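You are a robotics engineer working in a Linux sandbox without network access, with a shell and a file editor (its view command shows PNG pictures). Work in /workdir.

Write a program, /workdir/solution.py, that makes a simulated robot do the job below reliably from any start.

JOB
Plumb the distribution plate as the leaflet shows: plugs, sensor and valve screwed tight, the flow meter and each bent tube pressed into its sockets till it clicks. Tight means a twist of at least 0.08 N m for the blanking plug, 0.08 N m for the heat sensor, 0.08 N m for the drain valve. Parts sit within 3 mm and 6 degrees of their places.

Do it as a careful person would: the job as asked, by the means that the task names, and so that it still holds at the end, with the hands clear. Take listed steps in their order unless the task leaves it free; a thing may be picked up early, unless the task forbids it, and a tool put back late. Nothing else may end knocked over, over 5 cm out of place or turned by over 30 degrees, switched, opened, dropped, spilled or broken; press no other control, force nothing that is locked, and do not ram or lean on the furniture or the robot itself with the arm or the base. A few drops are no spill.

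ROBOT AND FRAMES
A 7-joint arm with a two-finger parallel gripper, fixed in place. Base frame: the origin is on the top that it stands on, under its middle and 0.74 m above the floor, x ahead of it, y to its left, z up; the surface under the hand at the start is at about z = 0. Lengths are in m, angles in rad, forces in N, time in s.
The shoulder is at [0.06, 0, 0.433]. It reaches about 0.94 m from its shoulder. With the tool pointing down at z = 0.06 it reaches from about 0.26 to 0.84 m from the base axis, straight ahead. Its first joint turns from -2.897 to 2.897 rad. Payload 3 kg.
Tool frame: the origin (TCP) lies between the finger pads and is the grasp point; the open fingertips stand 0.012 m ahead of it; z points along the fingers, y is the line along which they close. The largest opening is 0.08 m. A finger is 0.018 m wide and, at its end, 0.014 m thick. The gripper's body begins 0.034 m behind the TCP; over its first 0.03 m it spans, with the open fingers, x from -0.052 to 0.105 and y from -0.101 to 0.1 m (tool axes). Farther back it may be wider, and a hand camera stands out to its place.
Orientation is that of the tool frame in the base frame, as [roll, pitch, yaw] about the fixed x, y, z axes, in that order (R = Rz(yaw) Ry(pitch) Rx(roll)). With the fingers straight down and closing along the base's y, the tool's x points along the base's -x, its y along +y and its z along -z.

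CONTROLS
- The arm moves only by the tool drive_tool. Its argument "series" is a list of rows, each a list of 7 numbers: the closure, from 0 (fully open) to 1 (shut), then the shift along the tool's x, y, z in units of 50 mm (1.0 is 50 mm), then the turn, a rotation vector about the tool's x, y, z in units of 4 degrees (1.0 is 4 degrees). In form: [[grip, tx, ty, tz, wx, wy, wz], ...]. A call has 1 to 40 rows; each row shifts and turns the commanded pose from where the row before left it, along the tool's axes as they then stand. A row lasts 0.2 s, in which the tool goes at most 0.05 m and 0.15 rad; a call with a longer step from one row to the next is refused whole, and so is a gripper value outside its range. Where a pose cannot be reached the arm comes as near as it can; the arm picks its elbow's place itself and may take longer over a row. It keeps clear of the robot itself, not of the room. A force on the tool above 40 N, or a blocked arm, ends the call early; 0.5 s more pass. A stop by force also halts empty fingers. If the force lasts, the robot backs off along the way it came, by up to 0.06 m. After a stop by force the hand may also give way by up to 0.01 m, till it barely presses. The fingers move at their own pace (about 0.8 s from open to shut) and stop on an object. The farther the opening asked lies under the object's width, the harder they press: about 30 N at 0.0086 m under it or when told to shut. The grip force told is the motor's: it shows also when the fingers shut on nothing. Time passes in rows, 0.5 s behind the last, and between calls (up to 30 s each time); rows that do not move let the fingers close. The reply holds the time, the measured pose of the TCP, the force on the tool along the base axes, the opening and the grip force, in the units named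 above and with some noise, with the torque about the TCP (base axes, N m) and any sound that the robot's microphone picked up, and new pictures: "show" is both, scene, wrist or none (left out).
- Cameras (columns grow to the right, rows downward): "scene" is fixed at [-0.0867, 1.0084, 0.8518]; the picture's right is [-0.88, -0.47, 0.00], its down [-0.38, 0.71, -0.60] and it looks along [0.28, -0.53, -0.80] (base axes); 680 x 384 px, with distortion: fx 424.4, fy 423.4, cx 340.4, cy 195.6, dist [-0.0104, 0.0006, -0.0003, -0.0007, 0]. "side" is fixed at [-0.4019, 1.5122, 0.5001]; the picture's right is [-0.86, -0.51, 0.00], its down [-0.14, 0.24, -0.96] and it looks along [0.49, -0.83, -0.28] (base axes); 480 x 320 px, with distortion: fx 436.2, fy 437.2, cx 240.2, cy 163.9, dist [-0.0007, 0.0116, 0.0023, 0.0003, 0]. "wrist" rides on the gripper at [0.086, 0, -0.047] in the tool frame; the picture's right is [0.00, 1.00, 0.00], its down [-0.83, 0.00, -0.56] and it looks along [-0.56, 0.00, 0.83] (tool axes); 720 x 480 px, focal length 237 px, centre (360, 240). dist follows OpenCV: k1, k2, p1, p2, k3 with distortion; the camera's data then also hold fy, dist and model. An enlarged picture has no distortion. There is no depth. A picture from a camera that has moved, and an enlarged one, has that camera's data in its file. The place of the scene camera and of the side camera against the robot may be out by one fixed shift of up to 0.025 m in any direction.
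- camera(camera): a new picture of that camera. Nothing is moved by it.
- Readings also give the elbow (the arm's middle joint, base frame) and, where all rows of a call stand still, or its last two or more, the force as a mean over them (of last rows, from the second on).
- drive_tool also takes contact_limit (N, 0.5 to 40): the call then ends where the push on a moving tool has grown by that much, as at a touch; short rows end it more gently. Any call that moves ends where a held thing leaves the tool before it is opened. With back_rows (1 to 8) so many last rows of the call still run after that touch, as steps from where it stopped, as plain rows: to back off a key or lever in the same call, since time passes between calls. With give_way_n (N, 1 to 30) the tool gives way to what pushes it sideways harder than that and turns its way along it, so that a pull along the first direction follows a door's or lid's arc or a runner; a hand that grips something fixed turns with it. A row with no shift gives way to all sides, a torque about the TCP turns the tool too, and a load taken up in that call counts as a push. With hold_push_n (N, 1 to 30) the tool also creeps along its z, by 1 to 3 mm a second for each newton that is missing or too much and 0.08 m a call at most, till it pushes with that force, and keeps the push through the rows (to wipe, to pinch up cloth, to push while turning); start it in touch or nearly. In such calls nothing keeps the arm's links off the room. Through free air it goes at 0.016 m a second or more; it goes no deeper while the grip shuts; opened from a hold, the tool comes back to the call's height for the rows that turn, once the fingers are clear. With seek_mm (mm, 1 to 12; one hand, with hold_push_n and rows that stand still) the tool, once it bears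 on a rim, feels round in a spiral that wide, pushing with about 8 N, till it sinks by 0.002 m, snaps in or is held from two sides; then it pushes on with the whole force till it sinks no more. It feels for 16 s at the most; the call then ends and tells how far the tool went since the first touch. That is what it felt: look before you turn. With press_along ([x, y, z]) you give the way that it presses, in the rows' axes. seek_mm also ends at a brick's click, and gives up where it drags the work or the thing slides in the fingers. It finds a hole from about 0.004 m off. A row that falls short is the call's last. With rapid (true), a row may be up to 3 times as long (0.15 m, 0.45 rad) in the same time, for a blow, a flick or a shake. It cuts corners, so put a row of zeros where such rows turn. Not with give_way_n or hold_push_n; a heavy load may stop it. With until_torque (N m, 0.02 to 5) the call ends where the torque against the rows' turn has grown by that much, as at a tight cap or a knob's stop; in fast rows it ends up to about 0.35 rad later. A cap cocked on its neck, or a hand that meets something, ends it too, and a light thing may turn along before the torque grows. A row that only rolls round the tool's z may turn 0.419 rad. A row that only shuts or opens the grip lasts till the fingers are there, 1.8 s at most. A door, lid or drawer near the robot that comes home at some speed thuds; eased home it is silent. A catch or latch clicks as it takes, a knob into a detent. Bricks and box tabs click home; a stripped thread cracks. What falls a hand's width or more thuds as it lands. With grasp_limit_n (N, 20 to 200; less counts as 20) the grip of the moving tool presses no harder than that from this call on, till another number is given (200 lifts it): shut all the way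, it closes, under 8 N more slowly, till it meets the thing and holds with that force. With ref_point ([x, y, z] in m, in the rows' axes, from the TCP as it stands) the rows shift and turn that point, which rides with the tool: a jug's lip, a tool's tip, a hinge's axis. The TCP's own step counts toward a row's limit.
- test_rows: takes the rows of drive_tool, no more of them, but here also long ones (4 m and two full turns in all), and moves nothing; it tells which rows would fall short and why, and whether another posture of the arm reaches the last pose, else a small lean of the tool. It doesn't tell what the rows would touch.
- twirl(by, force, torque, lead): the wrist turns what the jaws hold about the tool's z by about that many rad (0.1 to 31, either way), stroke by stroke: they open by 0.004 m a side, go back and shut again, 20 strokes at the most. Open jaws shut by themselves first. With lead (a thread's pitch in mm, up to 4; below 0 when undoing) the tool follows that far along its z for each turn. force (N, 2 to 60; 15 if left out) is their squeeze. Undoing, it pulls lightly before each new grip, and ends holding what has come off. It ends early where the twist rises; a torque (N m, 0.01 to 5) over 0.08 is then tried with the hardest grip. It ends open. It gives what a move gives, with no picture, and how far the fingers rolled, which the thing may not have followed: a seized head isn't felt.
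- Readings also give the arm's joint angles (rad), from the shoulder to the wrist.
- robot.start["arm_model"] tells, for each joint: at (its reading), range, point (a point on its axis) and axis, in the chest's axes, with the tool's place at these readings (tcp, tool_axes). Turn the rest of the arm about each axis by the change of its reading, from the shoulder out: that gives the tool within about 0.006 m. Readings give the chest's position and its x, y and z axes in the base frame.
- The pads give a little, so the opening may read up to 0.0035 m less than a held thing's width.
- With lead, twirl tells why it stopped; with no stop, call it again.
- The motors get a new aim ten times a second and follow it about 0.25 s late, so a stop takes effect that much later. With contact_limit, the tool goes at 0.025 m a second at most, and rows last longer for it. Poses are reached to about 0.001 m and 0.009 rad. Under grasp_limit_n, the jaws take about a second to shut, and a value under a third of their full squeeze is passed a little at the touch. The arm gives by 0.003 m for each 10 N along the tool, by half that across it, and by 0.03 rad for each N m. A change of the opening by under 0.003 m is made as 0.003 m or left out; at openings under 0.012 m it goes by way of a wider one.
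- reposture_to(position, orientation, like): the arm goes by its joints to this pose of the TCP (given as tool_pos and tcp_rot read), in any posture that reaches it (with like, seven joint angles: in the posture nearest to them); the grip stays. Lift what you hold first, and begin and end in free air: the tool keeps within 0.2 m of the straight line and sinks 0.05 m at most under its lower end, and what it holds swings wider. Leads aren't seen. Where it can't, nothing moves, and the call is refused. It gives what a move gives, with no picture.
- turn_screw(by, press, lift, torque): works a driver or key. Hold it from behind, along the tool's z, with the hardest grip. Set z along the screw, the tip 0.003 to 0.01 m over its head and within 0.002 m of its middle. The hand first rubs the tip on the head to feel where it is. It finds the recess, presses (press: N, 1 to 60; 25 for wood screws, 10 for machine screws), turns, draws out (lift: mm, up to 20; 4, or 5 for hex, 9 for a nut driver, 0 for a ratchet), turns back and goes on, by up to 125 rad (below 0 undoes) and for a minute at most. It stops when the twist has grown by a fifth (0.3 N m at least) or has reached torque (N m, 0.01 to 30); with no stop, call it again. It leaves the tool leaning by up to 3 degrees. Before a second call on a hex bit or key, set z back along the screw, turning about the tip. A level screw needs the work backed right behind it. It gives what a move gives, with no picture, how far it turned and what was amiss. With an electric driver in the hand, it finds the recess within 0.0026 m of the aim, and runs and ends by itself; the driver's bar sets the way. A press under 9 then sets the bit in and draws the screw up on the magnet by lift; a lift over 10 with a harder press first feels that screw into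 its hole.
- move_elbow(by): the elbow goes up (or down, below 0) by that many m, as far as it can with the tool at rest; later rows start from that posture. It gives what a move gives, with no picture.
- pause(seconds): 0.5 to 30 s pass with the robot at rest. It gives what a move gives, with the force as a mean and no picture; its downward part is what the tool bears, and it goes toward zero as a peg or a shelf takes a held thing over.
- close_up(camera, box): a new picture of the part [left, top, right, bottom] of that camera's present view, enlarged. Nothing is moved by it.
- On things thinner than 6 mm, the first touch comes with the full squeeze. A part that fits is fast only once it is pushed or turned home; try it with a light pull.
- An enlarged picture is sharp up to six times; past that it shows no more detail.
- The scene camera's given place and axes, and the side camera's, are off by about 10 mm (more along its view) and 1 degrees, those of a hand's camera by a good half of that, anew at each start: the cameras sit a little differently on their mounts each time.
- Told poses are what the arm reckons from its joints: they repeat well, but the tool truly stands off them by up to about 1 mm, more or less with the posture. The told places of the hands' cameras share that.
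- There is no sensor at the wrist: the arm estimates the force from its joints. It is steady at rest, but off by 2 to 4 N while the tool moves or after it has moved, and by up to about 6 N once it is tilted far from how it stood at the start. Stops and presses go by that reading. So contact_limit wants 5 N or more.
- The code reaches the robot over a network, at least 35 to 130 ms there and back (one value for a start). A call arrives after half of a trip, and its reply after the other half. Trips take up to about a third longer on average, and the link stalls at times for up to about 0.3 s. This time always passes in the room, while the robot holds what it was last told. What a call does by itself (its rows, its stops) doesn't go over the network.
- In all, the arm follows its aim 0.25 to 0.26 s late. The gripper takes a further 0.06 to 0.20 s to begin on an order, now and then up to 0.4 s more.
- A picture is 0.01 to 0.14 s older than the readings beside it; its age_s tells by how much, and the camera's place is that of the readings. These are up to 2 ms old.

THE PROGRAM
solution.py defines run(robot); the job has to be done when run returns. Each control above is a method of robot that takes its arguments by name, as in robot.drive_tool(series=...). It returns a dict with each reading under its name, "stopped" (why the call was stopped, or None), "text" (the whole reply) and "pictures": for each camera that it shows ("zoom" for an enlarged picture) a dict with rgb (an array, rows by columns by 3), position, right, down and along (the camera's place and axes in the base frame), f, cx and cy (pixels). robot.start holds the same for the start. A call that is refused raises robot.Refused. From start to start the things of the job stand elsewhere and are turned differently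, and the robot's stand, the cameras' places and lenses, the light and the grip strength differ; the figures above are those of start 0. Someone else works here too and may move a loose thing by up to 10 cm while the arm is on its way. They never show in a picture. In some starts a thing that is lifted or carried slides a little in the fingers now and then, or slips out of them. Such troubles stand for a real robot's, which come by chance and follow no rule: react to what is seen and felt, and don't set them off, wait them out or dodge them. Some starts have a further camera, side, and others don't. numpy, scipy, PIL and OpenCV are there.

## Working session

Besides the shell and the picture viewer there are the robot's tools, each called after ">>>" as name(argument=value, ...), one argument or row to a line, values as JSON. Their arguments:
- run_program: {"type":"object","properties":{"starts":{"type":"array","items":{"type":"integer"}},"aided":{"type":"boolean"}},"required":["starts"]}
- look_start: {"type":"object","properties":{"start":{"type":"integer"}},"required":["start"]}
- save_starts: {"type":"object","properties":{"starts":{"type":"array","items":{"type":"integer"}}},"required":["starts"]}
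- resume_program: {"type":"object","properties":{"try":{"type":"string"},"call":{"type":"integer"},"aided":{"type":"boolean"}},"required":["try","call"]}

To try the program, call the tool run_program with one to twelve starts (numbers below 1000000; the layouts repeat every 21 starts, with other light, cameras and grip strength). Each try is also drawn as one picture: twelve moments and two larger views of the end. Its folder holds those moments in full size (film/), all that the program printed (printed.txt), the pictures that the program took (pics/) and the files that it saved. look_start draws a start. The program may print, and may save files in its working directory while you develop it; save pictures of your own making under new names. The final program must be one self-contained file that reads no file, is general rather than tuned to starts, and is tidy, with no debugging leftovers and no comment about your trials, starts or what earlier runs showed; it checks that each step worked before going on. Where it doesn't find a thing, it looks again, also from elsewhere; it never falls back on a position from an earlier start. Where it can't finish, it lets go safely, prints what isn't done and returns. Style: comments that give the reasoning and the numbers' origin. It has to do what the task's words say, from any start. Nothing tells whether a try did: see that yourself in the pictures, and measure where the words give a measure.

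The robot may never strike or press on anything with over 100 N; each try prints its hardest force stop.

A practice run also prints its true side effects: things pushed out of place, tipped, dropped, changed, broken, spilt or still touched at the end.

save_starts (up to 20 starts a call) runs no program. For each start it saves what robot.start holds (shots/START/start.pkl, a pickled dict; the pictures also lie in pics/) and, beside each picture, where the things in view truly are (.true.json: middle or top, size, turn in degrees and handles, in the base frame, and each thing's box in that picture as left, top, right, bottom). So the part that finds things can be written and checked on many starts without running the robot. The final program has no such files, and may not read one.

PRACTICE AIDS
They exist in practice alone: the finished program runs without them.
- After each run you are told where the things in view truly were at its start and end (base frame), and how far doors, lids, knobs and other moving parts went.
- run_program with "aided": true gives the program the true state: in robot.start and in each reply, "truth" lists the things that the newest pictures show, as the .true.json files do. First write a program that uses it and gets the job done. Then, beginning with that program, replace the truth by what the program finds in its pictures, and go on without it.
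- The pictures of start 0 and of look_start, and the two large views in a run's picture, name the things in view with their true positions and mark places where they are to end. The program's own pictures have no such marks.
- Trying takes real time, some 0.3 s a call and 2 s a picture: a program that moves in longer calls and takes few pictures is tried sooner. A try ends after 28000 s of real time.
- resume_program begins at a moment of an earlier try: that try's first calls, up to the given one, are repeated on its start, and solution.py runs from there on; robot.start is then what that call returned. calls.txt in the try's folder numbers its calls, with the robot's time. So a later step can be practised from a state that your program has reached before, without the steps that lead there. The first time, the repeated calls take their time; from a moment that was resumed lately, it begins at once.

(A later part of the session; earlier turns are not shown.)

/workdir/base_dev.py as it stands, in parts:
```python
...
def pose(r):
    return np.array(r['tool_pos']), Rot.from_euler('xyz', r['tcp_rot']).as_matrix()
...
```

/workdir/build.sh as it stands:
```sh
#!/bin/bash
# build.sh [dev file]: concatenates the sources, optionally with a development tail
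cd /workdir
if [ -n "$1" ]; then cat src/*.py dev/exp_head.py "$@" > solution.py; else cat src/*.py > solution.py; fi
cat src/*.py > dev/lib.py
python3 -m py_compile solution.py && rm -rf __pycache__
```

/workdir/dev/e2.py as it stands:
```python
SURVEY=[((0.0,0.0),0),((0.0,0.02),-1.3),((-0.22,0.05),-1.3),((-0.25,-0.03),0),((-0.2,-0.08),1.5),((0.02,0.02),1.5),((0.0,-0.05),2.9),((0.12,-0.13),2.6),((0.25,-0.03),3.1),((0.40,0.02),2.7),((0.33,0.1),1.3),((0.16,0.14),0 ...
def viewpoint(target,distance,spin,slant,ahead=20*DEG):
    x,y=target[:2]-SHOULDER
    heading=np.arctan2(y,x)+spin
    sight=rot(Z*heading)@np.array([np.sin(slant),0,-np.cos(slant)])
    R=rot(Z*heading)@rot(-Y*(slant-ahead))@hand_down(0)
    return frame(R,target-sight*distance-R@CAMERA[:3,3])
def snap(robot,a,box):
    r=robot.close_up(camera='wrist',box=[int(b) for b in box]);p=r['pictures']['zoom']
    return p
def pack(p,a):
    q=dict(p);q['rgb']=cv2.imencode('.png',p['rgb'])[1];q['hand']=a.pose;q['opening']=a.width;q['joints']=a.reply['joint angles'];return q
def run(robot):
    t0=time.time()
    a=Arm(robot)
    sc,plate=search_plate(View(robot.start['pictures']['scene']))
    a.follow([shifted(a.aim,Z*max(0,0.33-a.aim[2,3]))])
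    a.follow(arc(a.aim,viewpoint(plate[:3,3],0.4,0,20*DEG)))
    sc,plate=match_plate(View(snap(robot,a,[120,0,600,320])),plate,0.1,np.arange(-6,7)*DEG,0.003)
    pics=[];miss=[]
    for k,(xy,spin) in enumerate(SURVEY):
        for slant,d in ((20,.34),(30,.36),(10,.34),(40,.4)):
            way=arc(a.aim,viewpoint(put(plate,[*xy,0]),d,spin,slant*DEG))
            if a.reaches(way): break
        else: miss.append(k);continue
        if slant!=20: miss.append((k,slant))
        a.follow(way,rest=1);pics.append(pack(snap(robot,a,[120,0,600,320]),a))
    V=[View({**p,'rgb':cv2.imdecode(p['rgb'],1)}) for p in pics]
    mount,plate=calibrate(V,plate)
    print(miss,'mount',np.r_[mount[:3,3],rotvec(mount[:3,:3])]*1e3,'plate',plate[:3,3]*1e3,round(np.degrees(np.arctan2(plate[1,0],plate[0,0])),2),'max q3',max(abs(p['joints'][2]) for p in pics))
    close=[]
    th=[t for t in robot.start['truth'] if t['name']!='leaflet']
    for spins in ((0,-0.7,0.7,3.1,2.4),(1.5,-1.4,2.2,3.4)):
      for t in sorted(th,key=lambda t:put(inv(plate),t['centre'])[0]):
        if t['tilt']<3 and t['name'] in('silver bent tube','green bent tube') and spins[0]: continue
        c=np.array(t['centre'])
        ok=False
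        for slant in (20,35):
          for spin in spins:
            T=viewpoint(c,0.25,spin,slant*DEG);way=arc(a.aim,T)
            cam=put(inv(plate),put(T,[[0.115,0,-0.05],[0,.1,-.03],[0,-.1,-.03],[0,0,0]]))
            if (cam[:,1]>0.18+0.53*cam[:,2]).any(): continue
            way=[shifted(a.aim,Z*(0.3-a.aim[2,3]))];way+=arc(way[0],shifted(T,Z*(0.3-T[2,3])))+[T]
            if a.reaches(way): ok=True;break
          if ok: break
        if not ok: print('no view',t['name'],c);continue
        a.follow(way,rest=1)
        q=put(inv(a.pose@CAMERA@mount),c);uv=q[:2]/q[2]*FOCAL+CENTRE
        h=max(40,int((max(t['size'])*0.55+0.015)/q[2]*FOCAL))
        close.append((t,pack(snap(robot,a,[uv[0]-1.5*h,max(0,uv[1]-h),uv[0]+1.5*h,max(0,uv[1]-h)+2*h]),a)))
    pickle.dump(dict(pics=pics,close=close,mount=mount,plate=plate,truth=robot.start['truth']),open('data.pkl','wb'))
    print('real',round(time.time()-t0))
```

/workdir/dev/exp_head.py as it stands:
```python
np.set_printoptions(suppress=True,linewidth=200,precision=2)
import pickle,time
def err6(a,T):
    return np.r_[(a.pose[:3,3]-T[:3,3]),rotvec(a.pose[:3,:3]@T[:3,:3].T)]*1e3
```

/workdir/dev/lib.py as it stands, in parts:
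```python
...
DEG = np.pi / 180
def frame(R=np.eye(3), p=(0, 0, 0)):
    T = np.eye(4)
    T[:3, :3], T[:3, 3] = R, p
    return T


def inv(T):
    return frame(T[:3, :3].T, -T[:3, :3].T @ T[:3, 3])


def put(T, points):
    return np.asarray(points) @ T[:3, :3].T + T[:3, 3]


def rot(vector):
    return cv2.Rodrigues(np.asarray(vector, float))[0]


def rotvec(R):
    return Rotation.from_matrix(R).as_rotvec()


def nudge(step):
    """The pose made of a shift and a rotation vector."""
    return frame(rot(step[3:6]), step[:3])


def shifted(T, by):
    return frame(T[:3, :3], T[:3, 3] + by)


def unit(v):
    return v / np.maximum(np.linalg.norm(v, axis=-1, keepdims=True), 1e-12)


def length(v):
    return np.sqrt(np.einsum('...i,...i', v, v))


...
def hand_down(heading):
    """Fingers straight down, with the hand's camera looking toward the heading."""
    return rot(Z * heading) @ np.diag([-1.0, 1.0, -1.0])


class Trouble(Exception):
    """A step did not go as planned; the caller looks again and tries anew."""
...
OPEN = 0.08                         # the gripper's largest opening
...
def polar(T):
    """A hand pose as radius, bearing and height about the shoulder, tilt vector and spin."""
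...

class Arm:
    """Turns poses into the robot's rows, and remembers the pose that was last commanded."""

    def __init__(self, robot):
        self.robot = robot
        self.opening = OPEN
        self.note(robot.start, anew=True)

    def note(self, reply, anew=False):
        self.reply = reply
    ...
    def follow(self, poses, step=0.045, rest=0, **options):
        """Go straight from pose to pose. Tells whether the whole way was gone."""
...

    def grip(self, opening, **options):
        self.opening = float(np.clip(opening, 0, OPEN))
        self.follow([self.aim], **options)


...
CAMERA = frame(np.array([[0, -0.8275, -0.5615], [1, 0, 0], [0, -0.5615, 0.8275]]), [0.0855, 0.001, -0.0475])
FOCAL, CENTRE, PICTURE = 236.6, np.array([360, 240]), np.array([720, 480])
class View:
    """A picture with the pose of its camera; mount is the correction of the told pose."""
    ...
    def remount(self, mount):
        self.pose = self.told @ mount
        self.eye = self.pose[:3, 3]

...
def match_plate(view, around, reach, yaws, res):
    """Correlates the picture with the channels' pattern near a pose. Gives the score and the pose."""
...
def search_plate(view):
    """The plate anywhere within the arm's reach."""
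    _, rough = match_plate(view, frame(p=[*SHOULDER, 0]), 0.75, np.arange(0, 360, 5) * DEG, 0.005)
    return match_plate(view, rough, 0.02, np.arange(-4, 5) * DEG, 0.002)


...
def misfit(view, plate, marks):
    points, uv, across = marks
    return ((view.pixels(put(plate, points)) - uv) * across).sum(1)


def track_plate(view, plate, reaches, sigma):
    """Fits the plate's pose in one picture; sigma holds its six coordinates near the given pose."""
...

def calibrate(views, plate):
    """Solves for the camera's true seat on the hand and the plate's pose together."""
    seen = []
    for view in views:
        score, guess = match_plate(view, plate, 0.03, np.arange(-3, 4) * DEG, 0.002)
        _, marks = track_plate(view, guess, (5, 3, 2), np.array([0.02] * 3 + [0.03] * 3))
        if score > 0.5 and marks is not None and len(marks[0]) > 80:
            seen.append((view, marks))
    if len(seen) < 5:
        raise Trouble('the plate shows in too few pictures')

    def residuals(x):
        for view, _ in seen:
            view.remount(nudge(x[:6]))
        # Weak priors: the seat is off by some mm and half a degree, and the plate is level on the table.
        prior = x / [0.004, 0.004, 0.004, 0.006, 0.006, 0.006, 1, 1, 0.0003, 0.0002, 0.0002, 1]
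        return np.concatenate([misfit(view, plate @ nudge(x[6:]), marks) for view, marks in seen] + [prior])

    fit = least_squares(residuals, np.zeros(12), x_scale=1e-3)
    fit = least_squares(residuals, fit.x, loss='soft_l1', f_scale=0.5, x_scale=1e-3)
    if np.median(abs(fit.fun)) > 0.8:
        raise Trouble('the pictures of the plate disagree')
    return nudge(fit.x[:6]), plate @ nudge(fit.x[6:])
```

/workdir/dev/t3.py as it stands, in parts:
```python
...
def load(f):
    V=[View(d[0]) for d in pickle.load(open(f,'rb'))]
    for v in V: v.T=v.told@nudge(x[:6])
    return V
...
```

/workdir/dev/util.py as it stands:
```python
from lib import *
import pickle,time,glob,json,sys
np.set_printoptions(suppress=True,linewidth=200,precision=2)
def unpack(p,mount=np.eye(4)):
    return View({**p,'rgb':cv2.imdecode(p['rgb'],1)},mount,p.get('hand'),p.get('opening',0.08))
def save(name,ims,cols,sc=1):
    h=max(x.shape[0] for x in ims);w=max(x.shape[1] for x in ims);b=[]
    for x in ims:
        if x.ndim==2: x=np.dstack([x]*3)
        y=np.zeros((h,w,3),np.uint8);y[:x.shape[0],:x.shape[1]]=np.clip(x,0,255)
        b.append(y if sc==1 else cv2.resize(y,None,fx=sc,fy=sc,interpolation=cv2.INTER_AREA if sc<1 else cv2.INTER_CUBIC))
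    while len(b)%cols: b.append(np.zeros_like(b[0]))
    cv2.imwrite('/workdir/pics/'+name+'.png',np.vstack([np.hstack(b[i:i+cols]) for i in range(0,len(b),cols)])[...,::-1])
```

```bash
cd /workdir; python3 - <<'E'
s=open('src/20_arm.py').read()
s=s.replace('''class Arm:
    """Turns''','''class Kinematics:
    """The arm's joints after robot.start['arm_model'], for many poses at once."""

    def __init__(self, start):
        model, chest = start['arm_model'], np.array(start['chest position'])
        self.at, self.axes = np.array(model['at']), unit(np.array(model['axis']))
        self.points = np.array(model['point']) + chest
        self.low, self.high = np.array(model['range']).T
        self.tool = frame(np.array(model['tool_axes']).T, np.array(model['tcp']) + chest)

    def forward(self, q):
        """Tool poses and Jacobians."""
        R, p = np.tile(np.eye(3), (len(q), 1, 1)), np.zeros((len(q), 3))
        axes, points = [], []
        for i in range(7):
            axes.append(R @ self.axes[i])
            points.append(R @ self.points[i] + p)
            R = R @ Rotation.from_rotvec(np.outer(q[:, i] - self.at[i], self.axes[i])).as_matrix()
            p = points[-1] - R @ self.points[i]
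        T = np.tile(np.eye(4), (len(q), 1, 1))
        T[:, :3, :3], T[:, :3, 3] = R @ self.tool[:3, :3], R @ self.tool[:3, 3] + p
        return T, np.stack([np.c_[np.cross(a, T[:, :3, 3] - b), a] for a, b in zip(axes, points)], 2)

    def solve(self, poses):
        """Elbow-up postures for the poses, and how far each stays from the joints' stops (below 0: none)."""
        poses = np.asarray(poses)
        c = np.array([polar(T) for T in poses])
        q = np.tile([0, 0.3, 0, 2.3, 0, 0.7, 0], (len(poses), 1)).astype(float)
        q[:, 0], q[:, 6] = c[:, 1], -c[:, 5]
        # Joints 3 and 5 are dear, so that the elbow leaves the arm's plane only where it has to.
        ease = np.array([1, 1, 0.15, 1, 0.5, 1, 1])
        for _ in range(25):
            T, J = self.forward(q)
            turn = Rotation.from_matrix(poses[:, :3, :3] @ T[:, :3, :3].transpose(0, 2, 1)).as_rotvec()
            error = np.c_[poses[:, :3, 3] - T[:, :3, 3], turn]
            WJt = (J * ease).transpose(0, 2, 1)
            step = (WJt @ np.linalg.solve(J @ WJt + 1e-4 * np.eye(6), error[..., None]))[..., 0]
            q = np.clip(q + step * np.minimum(1, 0.4 / (abs(step).max(1, keepdims=True) + 1e-9)), self.low, self.high)
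        room = np.minimum(q - self.low, self.high - q).min(1)
        return q, np.where(length(error) < 0.002, room, -1)


class Arm:
    """Turns''')
s=s.replace('''        self.opening = OPEN
''','''        self.joints = Kinematics(robot.start)
        self.opening = OPEN
''')
s=s.replace('''    def grip(self''','''    def reposture(self, T):
        """Go to T by the joints, in the elbow-up posture. Rows alone let the elbow wander off."""
        q, room = self.joints.solve([T])
        if room[0] < 0:
            return False
        try:
            self.note(self.robot.reposture_to(position=T[:3, 3].tolist(), like=q[0].tolist(),
                                              orientation=Rotation.from_matrix(T[:3, :3]).as_euler('xyz').tolist()))
        except self.robot.Refused:
            return False
        self.aim = self.pose
        return not self.reply['stopped']

    def grip(self''')
open('src/20_arm.py','w').write(s)
s=open('src/30_view.py').read()
i=s.index('def calibrate(')
s=s[:i]+'''def adjust(seen, plate, start):
    """The camera's seat and the plate's pose that explain the marks of all pictures best."""
    # The seat is off by some mm and half a degree; the plate is level on the table at z = 0.
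    sigma = np.array([0.005, 0.005, 0.005, 0.009, 0.009, 0.009, 1, 1, 0.0004, 0.001, 0.001, 1])

    def residuals(x):
        parts = [x / sigma]
        for view, marks in seen:
            view.remount(nudge(x[:6]))
            # A picture's marks share the arm's error of about 0.4 pixels, so they count as six readings.
            parts.append(misfit(view, plate @ nudge(x[6:]), marks) / 0.4 * np.sqrt(6 / max(len(marks[0]), 100)))
        return np.concatenate(parts)

    return least_squares(residuals, start, x_scale=1e-3).x


def calibrate(views, plate):
    """Solves for the camera's true seat on the hand and the plate's pose together."""
    loose, tight = np.array([0.02] * 3 + [0.03] * 3), np.array([0.001] * 3 + [0.003] * 3)
    seen = []
    for view in views:
        score, guess = match_plate(view, plate, 0.03, np.arange(-3, 4) * DEG, 0.002)
        _, marks = track_plate(view, guess, (5, 3, 2), loose)
        if score > 0.35 and marks is not None and len(marks[0]) > 100:
            seen.append((view, marks))
    if len(seen) < 3:
        raise Trouble('the plate shows in too few pictures')
    x = adjust(seen, plate, np.zeros(12))
    seen = []
    for view in views:                  # with the first estimate, glimpses of the plate count too
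        view.remount(nudge(x[:6]))
        _, marks = track_plate(view, plate @ nudge(x[6:]), (4, 2, 2), tight)
        if marks is not None and len(marks[0]) > 30:
            seen.append((view, marks))
    x = adjust(seen, plate, x)
    mount, plate = nudge(x[:6]), plate @ nudge(x[6:])
    for view in views:
        view.remount(mount)
    if len(seen) < 5 or np.median([np.median(abs(misfit(view, plate, marks))) for view, marks in seen]) > 0.8:
        raise Trouble('the pictures of the plate disagree')
    return mount, plate

'''
open('src/30_view.py','w').write(s)
E
./build.sh; cd dev; cat > t6.py <<'E'
from util import *
import lib
K=Kinematics(pickle.load(open('../shots/0/start.pkl','rb')))
for s in (0,11):
    D=pickle.load(open(f'../runs/011_start{s}/data.pkl','rb'))
    V=[unpack(p) for p in D['pics']];t=time.time()
    m,pl=calibrate(V,D['plate']);print(np.r_[m[:3,3],rotvec(m[:3,:3])]*1e3,pl[:3,3]*1e3,rotvec(pl[:3,:3])/DEG,time.time()-t)
    for v in V:
        P,marks=track_plate(v,pl,(2,2),np.array([.002]*3+[1e-4,1e-4,.005]))
        if marks is not None: d=inv(pl)@P;print('  ',len(marks[0]),d[:3,3]*1e3,rotvec(d[:3,:3])[2].round(4))
t=time.time();q,r=K.solve([p['hand'] for p in D['pics']]);print(np.c_[q,r],time.time()-t)
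for p in ([0.19,-0.01,0.03],[0.19,.09,.03],[0.24,0,0.015]):
  for yaw in (0,1.57,3.1):
    q,r=K.solve([frame(rot(Y*t*DEG)@hand_down(yaw),p) for t in (0,15,30,45)]);print(p,yaw,r,q[2])
E
python3 t6.py
```

```text
[-5.22  0.5  -3.48  3.96 -0.29  0.43] [269.63 455.88   0.22] [ -0.12  -0.08 -90.  ] 1.6492335796356201
   255 [ 0.4   0.04 -0.25] -0.0006
   257 [ 0.23 -0.03 -0.32] -0.0001
   173 [-0.16  0.14 -0.46] 0.001
   44 [ 0.02  0.31 -0.41] 0.0005
   124 [ 0.08 -0.21 -0.67] 0.0003
   252 [ 0.13  0.15 -0.14] 0.0003
   244 [-0.01 -0.09 -0.44] 0.0003
   136 [ 0.15  0.03 -0.14] -0.0005
   78 [0.08 0.09 0.11] -0.0008
   116 [0.21 0.39 0.82] 0.0012
   54 [ 0.12  0.32 -0.06] -0.0021
   206 [-0.21  0.12  0.65] -0.0
[ 1.92 -5.85 -9.18 -0.52  8.74 16.91] [442.23 130.    -1.64] [   0.05    0.03 -135.03] 1.5510613918304443
   255 [-0.1  -0.2   0.78] -0.0011
   257 [-0.12 -0.15  0.85] -0.0002
   164 [-0.36 -0.27  0.52] -0.0002
   49 [-0.23 -0.07 -0.08] -0.0007
   160 [-0.15  0.34  0.7 ] -0.0
   249 [0.36 0.39 0.92] -0.0003
   247 [-0.26  0.28  0.53] -0.0007
   163 [-0.06 -0.19  0.61] -0.0003
   140 [0.65 0.46 1.06] -0.0009
   165 [1.27 0.81 0.53] -0.0002
   53 [0.67 0.56 0.45] -0.0002
   200 [0.7  0.24 0.58] 0.0009
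[[ 0.31 -0.19 -0.    2.77 -0.01  0.56  0.01  0.26]
 [ 0.34 -0.1   0.    2.67 -0.    0.58  1.38  0.37]
 [ 0.45  0.42  0.    1.92  0.01  0.8   1.35  0.73]
 [ 0.53  0.37 -0.    2.   -0.    0.77 -0.    1.04]
 [ 0.54  0.3   0.    2.11 -0.    0.73 -1.55  0.92]
 [ 0.17 -0.13  0.    2.7   0.    0.57 -1.58  0.33]
 [ 0.41 -0.08  0.    2.65  0.    0.58 -2.91  0.39]
 [ 0.51 -0.55 -0.    3.04 -0.    0.61 -2.65 -1.  ]
 [-0.16 -0.45  0.    2.94  0.01  0.83 -3.12  0.1 ]
 [-1.09 -0.44  0.01  2.93  0.07  0.81 -2.9   0.11]
 [-0.76 -0.54 -0.    3.04 -0.    0.6  -1.4  -1.  ]
 [-0.22 -0.27  0.    2.85  0.    0.56 -0.    0.19]
 [-0.66 -0.47  0.    3.02  0.01  0.59  1.39  0.01]] 0.014560937881469727
[0.19, -0.01, 0.03] 0 [-1.   -1.    0.08  0.24] [-0.03  0.66 -0.05  2.95 -0.13  0.05  0.06]
[0.19, -0.01, 0.03] 1.57 [-1.   -1.    0.08  0.24] [-0.03  0.66 -0.05  2.95 -0.13  0.05 -1.51]
[0.19, -0.01, 0.03] 3.1 [-1.   -1.    0.08  0.24] [-0.03  0.66 -0.05  2.95 -0.13  0.05 -3.04]
[0.19, 0.09, 0.03] 0 [-1.    0.03  0.18  0.3 ] [ 0.31  0.65  0.24  2.86  0.84  0.15 -0.33]
[0.19, 0.09, 0.03] 1.57 [-1.    0.03  0.18  0.3 ] [ 0.31  0.65  0.24  2.86  0.84  0.15 -1.9 ]
[0.19, 0.09, 0.03] 3.1 [-1.    0.03  0.18  0.3 ] [ 0.31  0.65  0.24  2.86  0.84  0.15 -3.43]
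[0.24, 0, 0.015] 0 [-1.    0.1   0.22  0.39] [0.   0.68 0.   2.82 0.   0.17 0.  ]
[0.24, 0, 0.015] 1.57 [-1.    0.1   0.22  0.39] [ 0.    0.68  0.    2.82  0.    0.17 -1.57]
[0.24, 0, 0.015] 3.1 [-1.    0.1   0.22  0.39] [ 0.    0.68  0.    2.82  0.    0.17 -3.1 ]
```

```bash
cd /workdir; python3 - <<'E'
s=open('dev/e2.py').read()
i=s.index('def run(')
s=s[:i]+'''def run(robot):
    t0=time.time()
    a=Arm(robot)
    sc,plate=search_plate(View(robot.start['pictures']['scene']))
    a.follow([shifted(a.aim,Z*max(0,0.33-a.aim[2,3]))])
    def choose(c,spins,opts):
        L=[(spin,sl,d) for spin in spins for sl,d in opts]
        Ts=[viewpoint(c,d,spin,sl*DEG) for spin,sl,d in L]
        q,room=a.joints.solve(Ts)
        for T,r,l in zip(Ts,room,L):
            cam=put(inv(plate),put(T,[[0.115,0,-0.05],[0,.1,-.03],[0,-.1,-.03],[0,0,0]]))
            if (cam[:,1]>0.17+0.53*cam[:,2]).any() or r<0.1: continue
            if a.reposture(T): return l
            print('refused',l,c)
    choose(plate[:3,3],(0,),[(20,.4)])
    sc,plate=match_plate(View(snap(robot,a,[120,0,600,320])),plate,0.1,np.arange(-6,7)*DEG,0.003)
    pics=[];miss=[]
    for k,(xy,spin) in enumerate(SURVEY):
        l=choose(put(plate,[*xy,0]),(spin,spin+0.4,spin+0.8),((20,.34),(30,.36),(10,.34),(40,.4)))
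        if l!=(spin,20,.34): miss.append((k,l))
        if l: pics.append(pack(snap(robot,a,[120,0,600,320]),a))
    V=[View({**p,'rgb':cv2.imdecode(p['rgb'],1)}) for p in pics]
    mount,plate=calibrate(V,plate)
    print(miss,'mount',np.r_[mount[:3,3],rotvec(mount[:3,:3])]*1e3,'plate',plate[:3,3]*1e3,round(np.degrees(np.arctan2(plate[1,0],plate[0,0])),2),'max q3',max(abs(p['joints'][2]) for p in pics))
    close=[]
    th=[t for t in robot.start['truth'] if t['name']!='leaflet']
    for spins in ((0,-0.7,0.7,3.1,2.4),(1.5,-1.4,2.2,3.5)):
      for t in sorted(th,key=lambda t:put(inv(plate),t['centre'])[0]):
        if put(inv(plate),t['centre'])[0]<-0.18 and t['name']!='silver bent tube': continue
        c=np.array(t['centre'])
        if not choose(c,spins,((20,.26),(35,.3),(45,.35))): print('no view',t['name'],c);continue
        q=put(inv(a.pose@CAMERA@mount),c);uv=q[:2]/q[2]*FOCAL+CENTRE
        h=max(40,int((max(t['size'])*0.55+0.015)/q[2]*FOCAL))
        close.append((t,pack(snap(robot,a,[uv[0]-1.5*h,max(0,uv[1]-h),uv[0]+1.5*h,max(0,uv[1]-h)+2*h]),a)))
    pickle.dump(dict(pics=pics,close=close,mount=mount,plate=plate,truth=robot.start['truth']),open('data.pkl','wb'))
    print('real',round(time.time()-t0))
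'''
open('dev/e2.py','w').write(s)
E
./build.sh dev/e2.py
```

```text
(no output)
```

>>> run_program(
  starts=[5,6,8,10,12,15],
  aided=true,
)

```text
start 5: the program ran to its end; ended at 120 s after 69 calls; force stops 0; side effects: none; picture: runs/012_start5/film.png
truly, at the start (base frame, m): blanking plug middle [0.31, -0.112, 0.008], turned -145.0 degrees; blanking plug middle [0.074, -0.225, 0.008], turned -176.0 degrees; blanking plug middle [0.251, -0.14, 0.008], turned 165.0 degrees; heat sensor middle [0.376, -0.078, 0.014], turned -29.0 degrees; drain valve middle [0.165, -0.497, 0.019], turned 16.0 degrees; flow meter middle [0.536, -0.42, 0.021], turned 19.0 degrees; red bent tube middle [0.215, -0.482, 0.025], turned 72.0 degrees; white bent tube middle [0.2, -0.3, 0.03], turned -135.0 degrees; blue bent tube middle [0.66, -0.28, 0.029], turned 180.0 degrees; gold bent tube middle [0.709, -0.272, 0.041], turned -117.0 degrees; green bent tube middle [0.757, -0.281, 0.04], turned -108.0 degrees; orange bent tube middle [0.351, -0.411, 0.034], turned 89.0 degrees; silver bent tube middle [0.804, -0.281, 0.052], turned -56.0 degrees; leaflet middle [0.455, -0.574, 0.133], turned -180.0 degrees
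truly, at the end (base frame, m): blanking plug middle [0.31, -0.112, 0.008], turned -145.0 degrees; blanking plug middle [0.074, -0.225, 0.008], turned -176.0 degrees; blanking plug middle [0.251, -0.14, 0.008], turned 165.0 degrees; heat sensor middle [0.376, -0.078, 0.014], turned -29.0 degrees; drain valve middle [0.165, -0.497, 0.019], turned 16.0 degrees; flow meter middle [0.536, -0.42, 0.021], turned 19.0 degrees; red bent tube middle [0.215, -0.482, 0.025], turned 72.0 degrees; white bent tube middle [0.2, -0.3, 0.03], turned -135.0 degrees; blue bent tube middle [0.66, -0.28, 0.029], turned 180.0 degrees; gold bent tube middle [0.709, -0.272, 0.041], turned -117.0 degrees; green bent tube middle [0.757, -0.281, 0.04], turned -108.0 degrees; orange bent tube middle [0.351, -0.411, 0.034], turned 89.0 degrees; silver bent tube middle [0.804, -0.281, 0.052], turned -56.0 degrees; drip towel middle [-0.277, -0.07, 0.02], its own corners [[-0.249, -0.011, 0.001], [-0.363, -0.044, 0.001], [-0.371, -0.113, 0.001], [-0.162, -0.166, 0.002]], 29% lying open
[(7, (2.6, 30, 0.36)), (8, (3.1, 30, 0.36)), (9, (2.7, 30, 0.36))] mount [2.56 5.62 3.64 0.23 4.04 7.63] plate [ 454.82 -268.52    0.11] -179.94 max q3 0.072
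real 145

start 6: the program ran to its end; ended at 104 s after 69 calls; force stops 0; side effects: none; picture: runs/012_start6/film.png
truly, at the start (base frame, m): blanking plug middle [0.232, 0.189, 0.008], turned 73.0 degrees; blanking plug middle [0.346, 0.279, 0.009], turned 179.0 degrees; blanking plug middle [0.41, 0.463, 0.008], turned 42.0 degrees; heat sensor middle [0.465, 0.131, 0.014], turned 106.0 degrees; drain valve middle [0.503, 0.053, 0.019], turned -53.0 degrees; flow meter middle [0.419, 0.309, 0.014], turned 170.0 degrees; red bent tube middle [0.476, 0.194, 0.025], turned 4.0 degrees; white bent tube middle [0.147, 0.321, 0.026], turned 63.0 degrees; blue bent tube middle [0.12, 0.6, 0.025], turned 166.0 degrees; gold bent tube middle [0.272, 0.709, 0.041], turned -27.0 degrees; green bent tube middle [0.281, 0.757, 0.04], turned -18.0 degrees; orange bent tube middle [0.316, 0.124, 0.051], turned -90.0 degrees; silver bent tube middle [0.281, 0.804, 0.052], turned 34.0 degrees; leaflet middle [0.582, 0.509, 0.133], turned -90.0 degrees
truly, at the end (base frame, m): blanking plug middle [0.232, 0.189, 0.008], turned 73.0 degrees; blanking plug middle [0.346, 0.279, 0.009], turned 179.0 degrees; blanking plug middle [0.41, 0.463, 0.008], turned 42.0 degrees; heat sensor middle [0.465, 0.131, 0.014], turned 106.0 degrees; drain valve middle [0.503, 0.053, 0.019], turned -53.0 degrees; flow meter middle [0.419, 0.309, 0.014], turned 170.0 degrees; red bent tube middle [0.476, 0.194, 0.025], turned 4.0 degrees; white bent tube middle [0.147, 0.321, 0.026], turned 63.0 degrees; blue bent tube middle [0.12, 0.6, 0.025], turned 166.0 degrees; gold bent tube middle [0.272, 0.709, 0.041], turned -27.0 degrees; green bent tube middle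 [0.281, 0.757, 0.04], turned -18.0 degrees; orange bent tube middle [0.316, 0.124, 0.051], turned -90.0 degrees; silver bent tube middle [0.281, 0.804, 0.052], turned 34.0 degrees
[(8, (3.1, 30, 0.36)), (9, (2.7, 30, 0.36))] mount [ -2.28  -4.29 -10.55  -0.93  -3.29  -0.93] plate [269.94 453.25  -0.32] -89.96 max q3 0.058
no view silver bent tube [0.28 0.8  0.05]
no view drain valve [0.5  0.05 0.02]
real 128

start 8: the program ran to its end; ended at 99 s after 69 calls; force stops 0; side effects: none; picture: runs/012_start8/film.png
truly, at the start (base frame, m): blanking plug middle [0.323, 0.077, 0.01], turned -158.0 degrees; blanking plug middle [0.392, 0.015, 0.008], turned 172.0 degrees; blanking plug middle [0.363, -0.257, 0.008], turned 29.0 degrees; heat sensor middle [0.248, -0.204, 0.014], turned 100.0 degrees; drain valve middle [0.246, 0.127, 0.019], turned -173.0 degrees; flow meter middle [0.455, -0.189, 0.021], turned -144.0 degrees; red bent tube middle [0.52, -0.058, 0.025], turned 63.0 degrees; white bent tube middle [0.383, 0.201, 0.026], turned -23.0 degrees; blue bent tube middle [0.665, 0.269, 0.029], turned -135.0 degrees; gold bent tube middle [0.694, 0.308, 0.041], turned -72.0 degrees; green bent tube middle [0.734, 0.336, 0.04], turned -63.0 degrees; orange bent tube middle [0.311, -0.136, 0.051], turned -135.0 degrees; silver bent tube middle [0.767, 0.369, 0.052], turned -11.0 degrees; leaflet middle [0.728, -0.079, 0.133], turned -135.0 degrees
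truly, at the end (base frame, m): blanking plug middle [0.323, 0.077, 0.01], turned -158.0 degrees; blanking plug middle [0.392, 0.015, 0.008], turned 172.0 degrees; blanking plug middle [0.363, -0.257, 0.008], turned 29.0 degrees; heat sensor middle [0.248, -0.204, 0.014], turned 100.0 degrees; drain valve middle [0.246, 0.127, 0.019], turned -173.0 degrees; flow meter middle [0.455, -0.189, 0.021], turned -144.0 degrees; red bent tube middle [0.52, -0.058, 0.025], turned 63.0 degrees; white bent tube middle [0.383, 0.201, 0.026], turned -23.0 degrees; blue bent tube middle [0.665, 0.269, 0.029], turned -135.0 degrees; gold bent tube middle [0.694, 0.308, 0.041], turned -72.0 degrees; green bent tube middle [0.734, 0.336, 0.04], turned -63.0 degrees; orange bent tube middle [0.311, -0.136, 0.051], turned -135.0 degrees; silver bent tube middle [0.767, 0.369, 0.052], turned -11.0 degrees; drip towel middle [-0.146, -0.245, 0.02], its own corners [[-0.168, -0.184, 0.001], [-0.226, -0.288, 0.001], [-0.183, -0.342, 0.001], [0.002, -0.232, 0.002]], 29% lying open
[(8, (3.1, 30, 0.36)), (9, (2.7, 30, 0.36))] mount [-1.03  2.63 15.93  1.59 -0.56  3.21] plate [514.13 129.2   -0.04] -135.06 max q3 0.122
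real 120

start 10: the program ran to its end; ended at 98 s after 73 calls; force stops 0; side effects: none; picture: runs/012_start10/film.png
truly, at the start (base frame, m): blanking plug middle [0.527, -0.102, 0.008], turned 154.0 degrees; blanking plug middle [0.235, -0.114, 0.008], turned 98.0 degrees; blanking plug middle [0.382, -0.04, 0.008], turned 25.0 degrees; heat sensor middle [0.13, -0.19, 0.02], turned 0.0 degrees; drain valve middle [0.09, -0.19, 0.024], turned 0.0 degrees; flow meter middle [0.177, -0.446, 0.014], turned 4.0 degrees; red bent tube middle [0.085, -0.403, 0.025], turned -39.0 degrees; white bent tube middle [0.402, -0.414, 0.026], turned -69.0 degrees; blue bent tube middle [0.66, -0.28, 0.029], turned 180.0 degrees; gold bent tube middle [0.579, -0.372, 0.037], turned 180.0 degrees; green bent tube middle [0.757, -0.281, 0.04], turned -108.0 degrees; orange bent tube middle [0.398, -0.127, 0.029], turned 47.0 degrees; silver bent tube middle [0.804, -0.281, 0.052], turned -56.0 degrees
truly, at the end (base frame, m): blanking plug middle [0.527, -0.102, 0.008], turned 154.0 degrees; blanking plug middle [0.235, -0.114, 0.008], turned 98.0 degrees; blanking plug middle [0.382, -0.04, 0.008], turned 25.0 degrees; heat sensor middle [0.13, -0.19, 0.02], turned 0.0 degrees; drain valve middle [0.09, -0.19, 0.024], turned 0.0 degrees; flow meter middle [0.177, -0.446, 0.014], turned 4.0 degrees; red bent tube middle [0.085, -0.403, 0.025], turned -39.0 degrees; white bent tube middle [0.402, -0.414, 0.026], turned -69.0 degrees; blue bent tube middle [0.66, -0.28, 0.029], turned 180.0 degrees; gold bent tube middle [0.579, -0.372, 0.037], turned 180.0 degrees; green bent tube middle [0.757, -0.281, 0.04], turned -108.0 degrees; orange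 bent tube middle [0.398, -0.127, 0.029], turned 47.0 degrees; silver bent tube middle [0.804, -0.281, 0.052], turned -56.0 degrees; leaflet middle [0.462, -0.573, 0.133], turned 180.0 degrees
[(8, (3.1, 30, 0.36)), (9, (2.7, 30, 0.36))] mount [-2.08  4.05 -6.78  4.24 -3.04 -6.86] plate [ 456.74 -270.34   -0.38] -179.94 max q3 0.145
real 127

start 12: the program ran to its end; ended at 92 s after 75 calls; force stops 0; side effects: none; picture: runs/012_start12/film.png
truly, at the start (base frame, m): blanking plug middle [0.358, 0.224, 0.008], turned 163.0 degrees; blanking plug middle [0.405, -0.229, 0.008], turned 13.0 degrees; blanking plug middle [0.487, -0.086, 0.008], turned 15.0 degrees; heat sensor middle [0.484, -0.26, 0.014], turned -147.0 degrees; drain valve middle [0.264, -0.248, 0.019], turned -169.0 degrees; flow meter middle [0.421, -0.088, 0.022], turned 135.0 degrees; red bent tube middle [0.62, 0.058, 0.025], turned 44.0 degrees; white bent tube middle [0.25, 0.158, 0.026], turned 32.0 degrees; blue bent tube middle [0.535, -0.087, 0.025], turned -46.0 degrees; gold bent tube middle [0.505, 0.297, 0.04], turned -67.0 degrees; green bent tube middle [0.698, 0.301, 0.04], turned -63.0 degrees; orange bent tube middle [0.276, -0.171, 0.051], turned -135.0 degrees; silver bent tube middle [0.732, 0.334, 0.052], turned -11.0 degrees
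truly, at the end (base frame, m): blanking plug middle [0.358, 0.224, 0.008], turned 163.0 degrees; blanking plug middle [0.405, -0.229, 0.008], turned 13.0 degrees; blanking plug middle [0.487, -0.086, 0.008], turned 15.0 degrees; heat sensor middle [0.484, -0.26, 0.014], turned -147.0 degrees; drain valve middle [0.264, -0.248, 0.019], turned -169.0 degrees; flow meter middle [0.421, -0.088, 0.022], turned 135.0 degrees; red bent tube middle [0.62, 0.058, 0.025], turned 44.0 degrees; white bent tube middle [0.25, 0.158, 0.026], turned 32.0 degrees; blue bent tube middle [0.535, -0.087, 0.025], turned -46.0 degrees; gold bent tube middle [0.505, 0.297, 0.04], turned -67.0 degrees; green bent tube middle [0.698, 0.301, 0.04], turned -63.0 degrees; orange bent tube middle [0.276, -0.171, 0.051], turned -135.0 degrees; silver bent tube middle [0.732, 0.334, 0.052], turned -11.0 degrees; drip towel middle [-0.182, -0.281, 0.02], its own corners [[-0.204, -0.22, 0.001], [-0.261, -0.323, 0.001], [-0.218, -0.377, 0.001], [-0.033, -0.267, 0.002]], 29% lying open
[(7, (2.6, 30, 0.36)), (8, (3.1, 30, 0.36)), (9, (2.7, 30, 0.36)), (10, (1.3, 10, 0.34))] mount [-1.75  0.88  7.29  7.06  5.98 -0.32] plate [478.77  96.38   0.15] -135.07 max q3 0.14
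no view heat sensor [ 0.48 -0.26  0.01]
real 123

start 15: the program ran to its end; ended at 94 s after 71 calls; force stops 0; side effects: none; picture: runs/012_start15/film.png
truly, at the start (base frame, m): blanking plug middle [0.28, -0.199, 0.01], turned 114.0 degrees; blanking plug middle [0.181, -0.526, 0.008], turned 135.0 degrees; blanking plug middle [0.026, -0.25, 0.008], turned 152.0 degrees; heat sensor middle [0.13, -0.19, 0.02], turned 0.0 degrees; drain valve middle [0.278, -0.234, 0.01], turned -145.0 degrees; flow meter middle [0.121, -0.437, 0.022], turned -102.0 degrees; red bent tube middle [0.332, -0.085, 0.025], turned 105.0 degrees; white bent tube middle [0.488, -0.401, 0.026], turned 147.0 degrees; blue bent tube middle [0.66, -0.28, 0.029], turned 180.0 degrees; gold bent tube middle [0.423, -0.114, 0.037], turned 117.0 degrees; green bent tube middle [0.757, -0.281, 0.04], turned -108.0 degrees; orange bent tube middle [0.124, -0.316, 0.051], turned -180.0 degrees; silver bent tube middle [0.804, -0.281, 0.052], turned -56.0 degrees; leaflet middle [0.483, -0.569, 0.133], turned -179.0 degrees
truly, at the end (base frame, m): blanking plug middle [0.28, -0.199, 0.01], turned 114.0 degrees; blanking plug middle [0.181, -0.526, 0.008], turned 135.0 degrees; blanking plug middle [0.026, -0.25, 0.008], turned 152.0 degrees; heat sensor middle [0.13, -0.19, 0.02], turned 0.0 degrees; drain valve middle [0.278, -0.234, 0.01], turned -145.0 degrees; flow meter middle [0.121, -0.437, 0.022], turned -102.0 degrees; red bent tube middle [0.332, -0.085, 0.025], turned 105.0 degrees; white bent tube middle [0.488, -0.401, 0.026], turned 147.0 degrees; blue bent tube middle [0.66, -0.28, 0.029], turned 180.0 degrees; gold bent tube middle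 [0.423, -0.114, 0.037], turned 117.0 degrees; green bent tube middle [0.757, -0.281, 0.04], turned -108.0 degrees; orange bent tube middle [0.124, -0.316, 0.051], turned -180.0 degrees; silver bent tube middle [0.804, -0.281, 0.052], turned -56.0 degrees; drip towel middle [-0.277, -0.07, 0.02], its own corners [[-0.249, -0.011, 0.001], [-0.363, -0.044, 0.001], [-0.371, -0.113, 0.001], [-0.162, -0.166, 0.002]], 29% lying open
[(8, (3.1, 30, 0.36)), (9, (2.7, 30, 0.36))] mount [ 1.86 -3.54 -9.16 -5.87  1.05 -3.86] plate [ 455.12 -268.49   -0.38] 179.97 max q3 0.105
no view blanking plug [ 0.18 -0.53  0.01]
real 119
```

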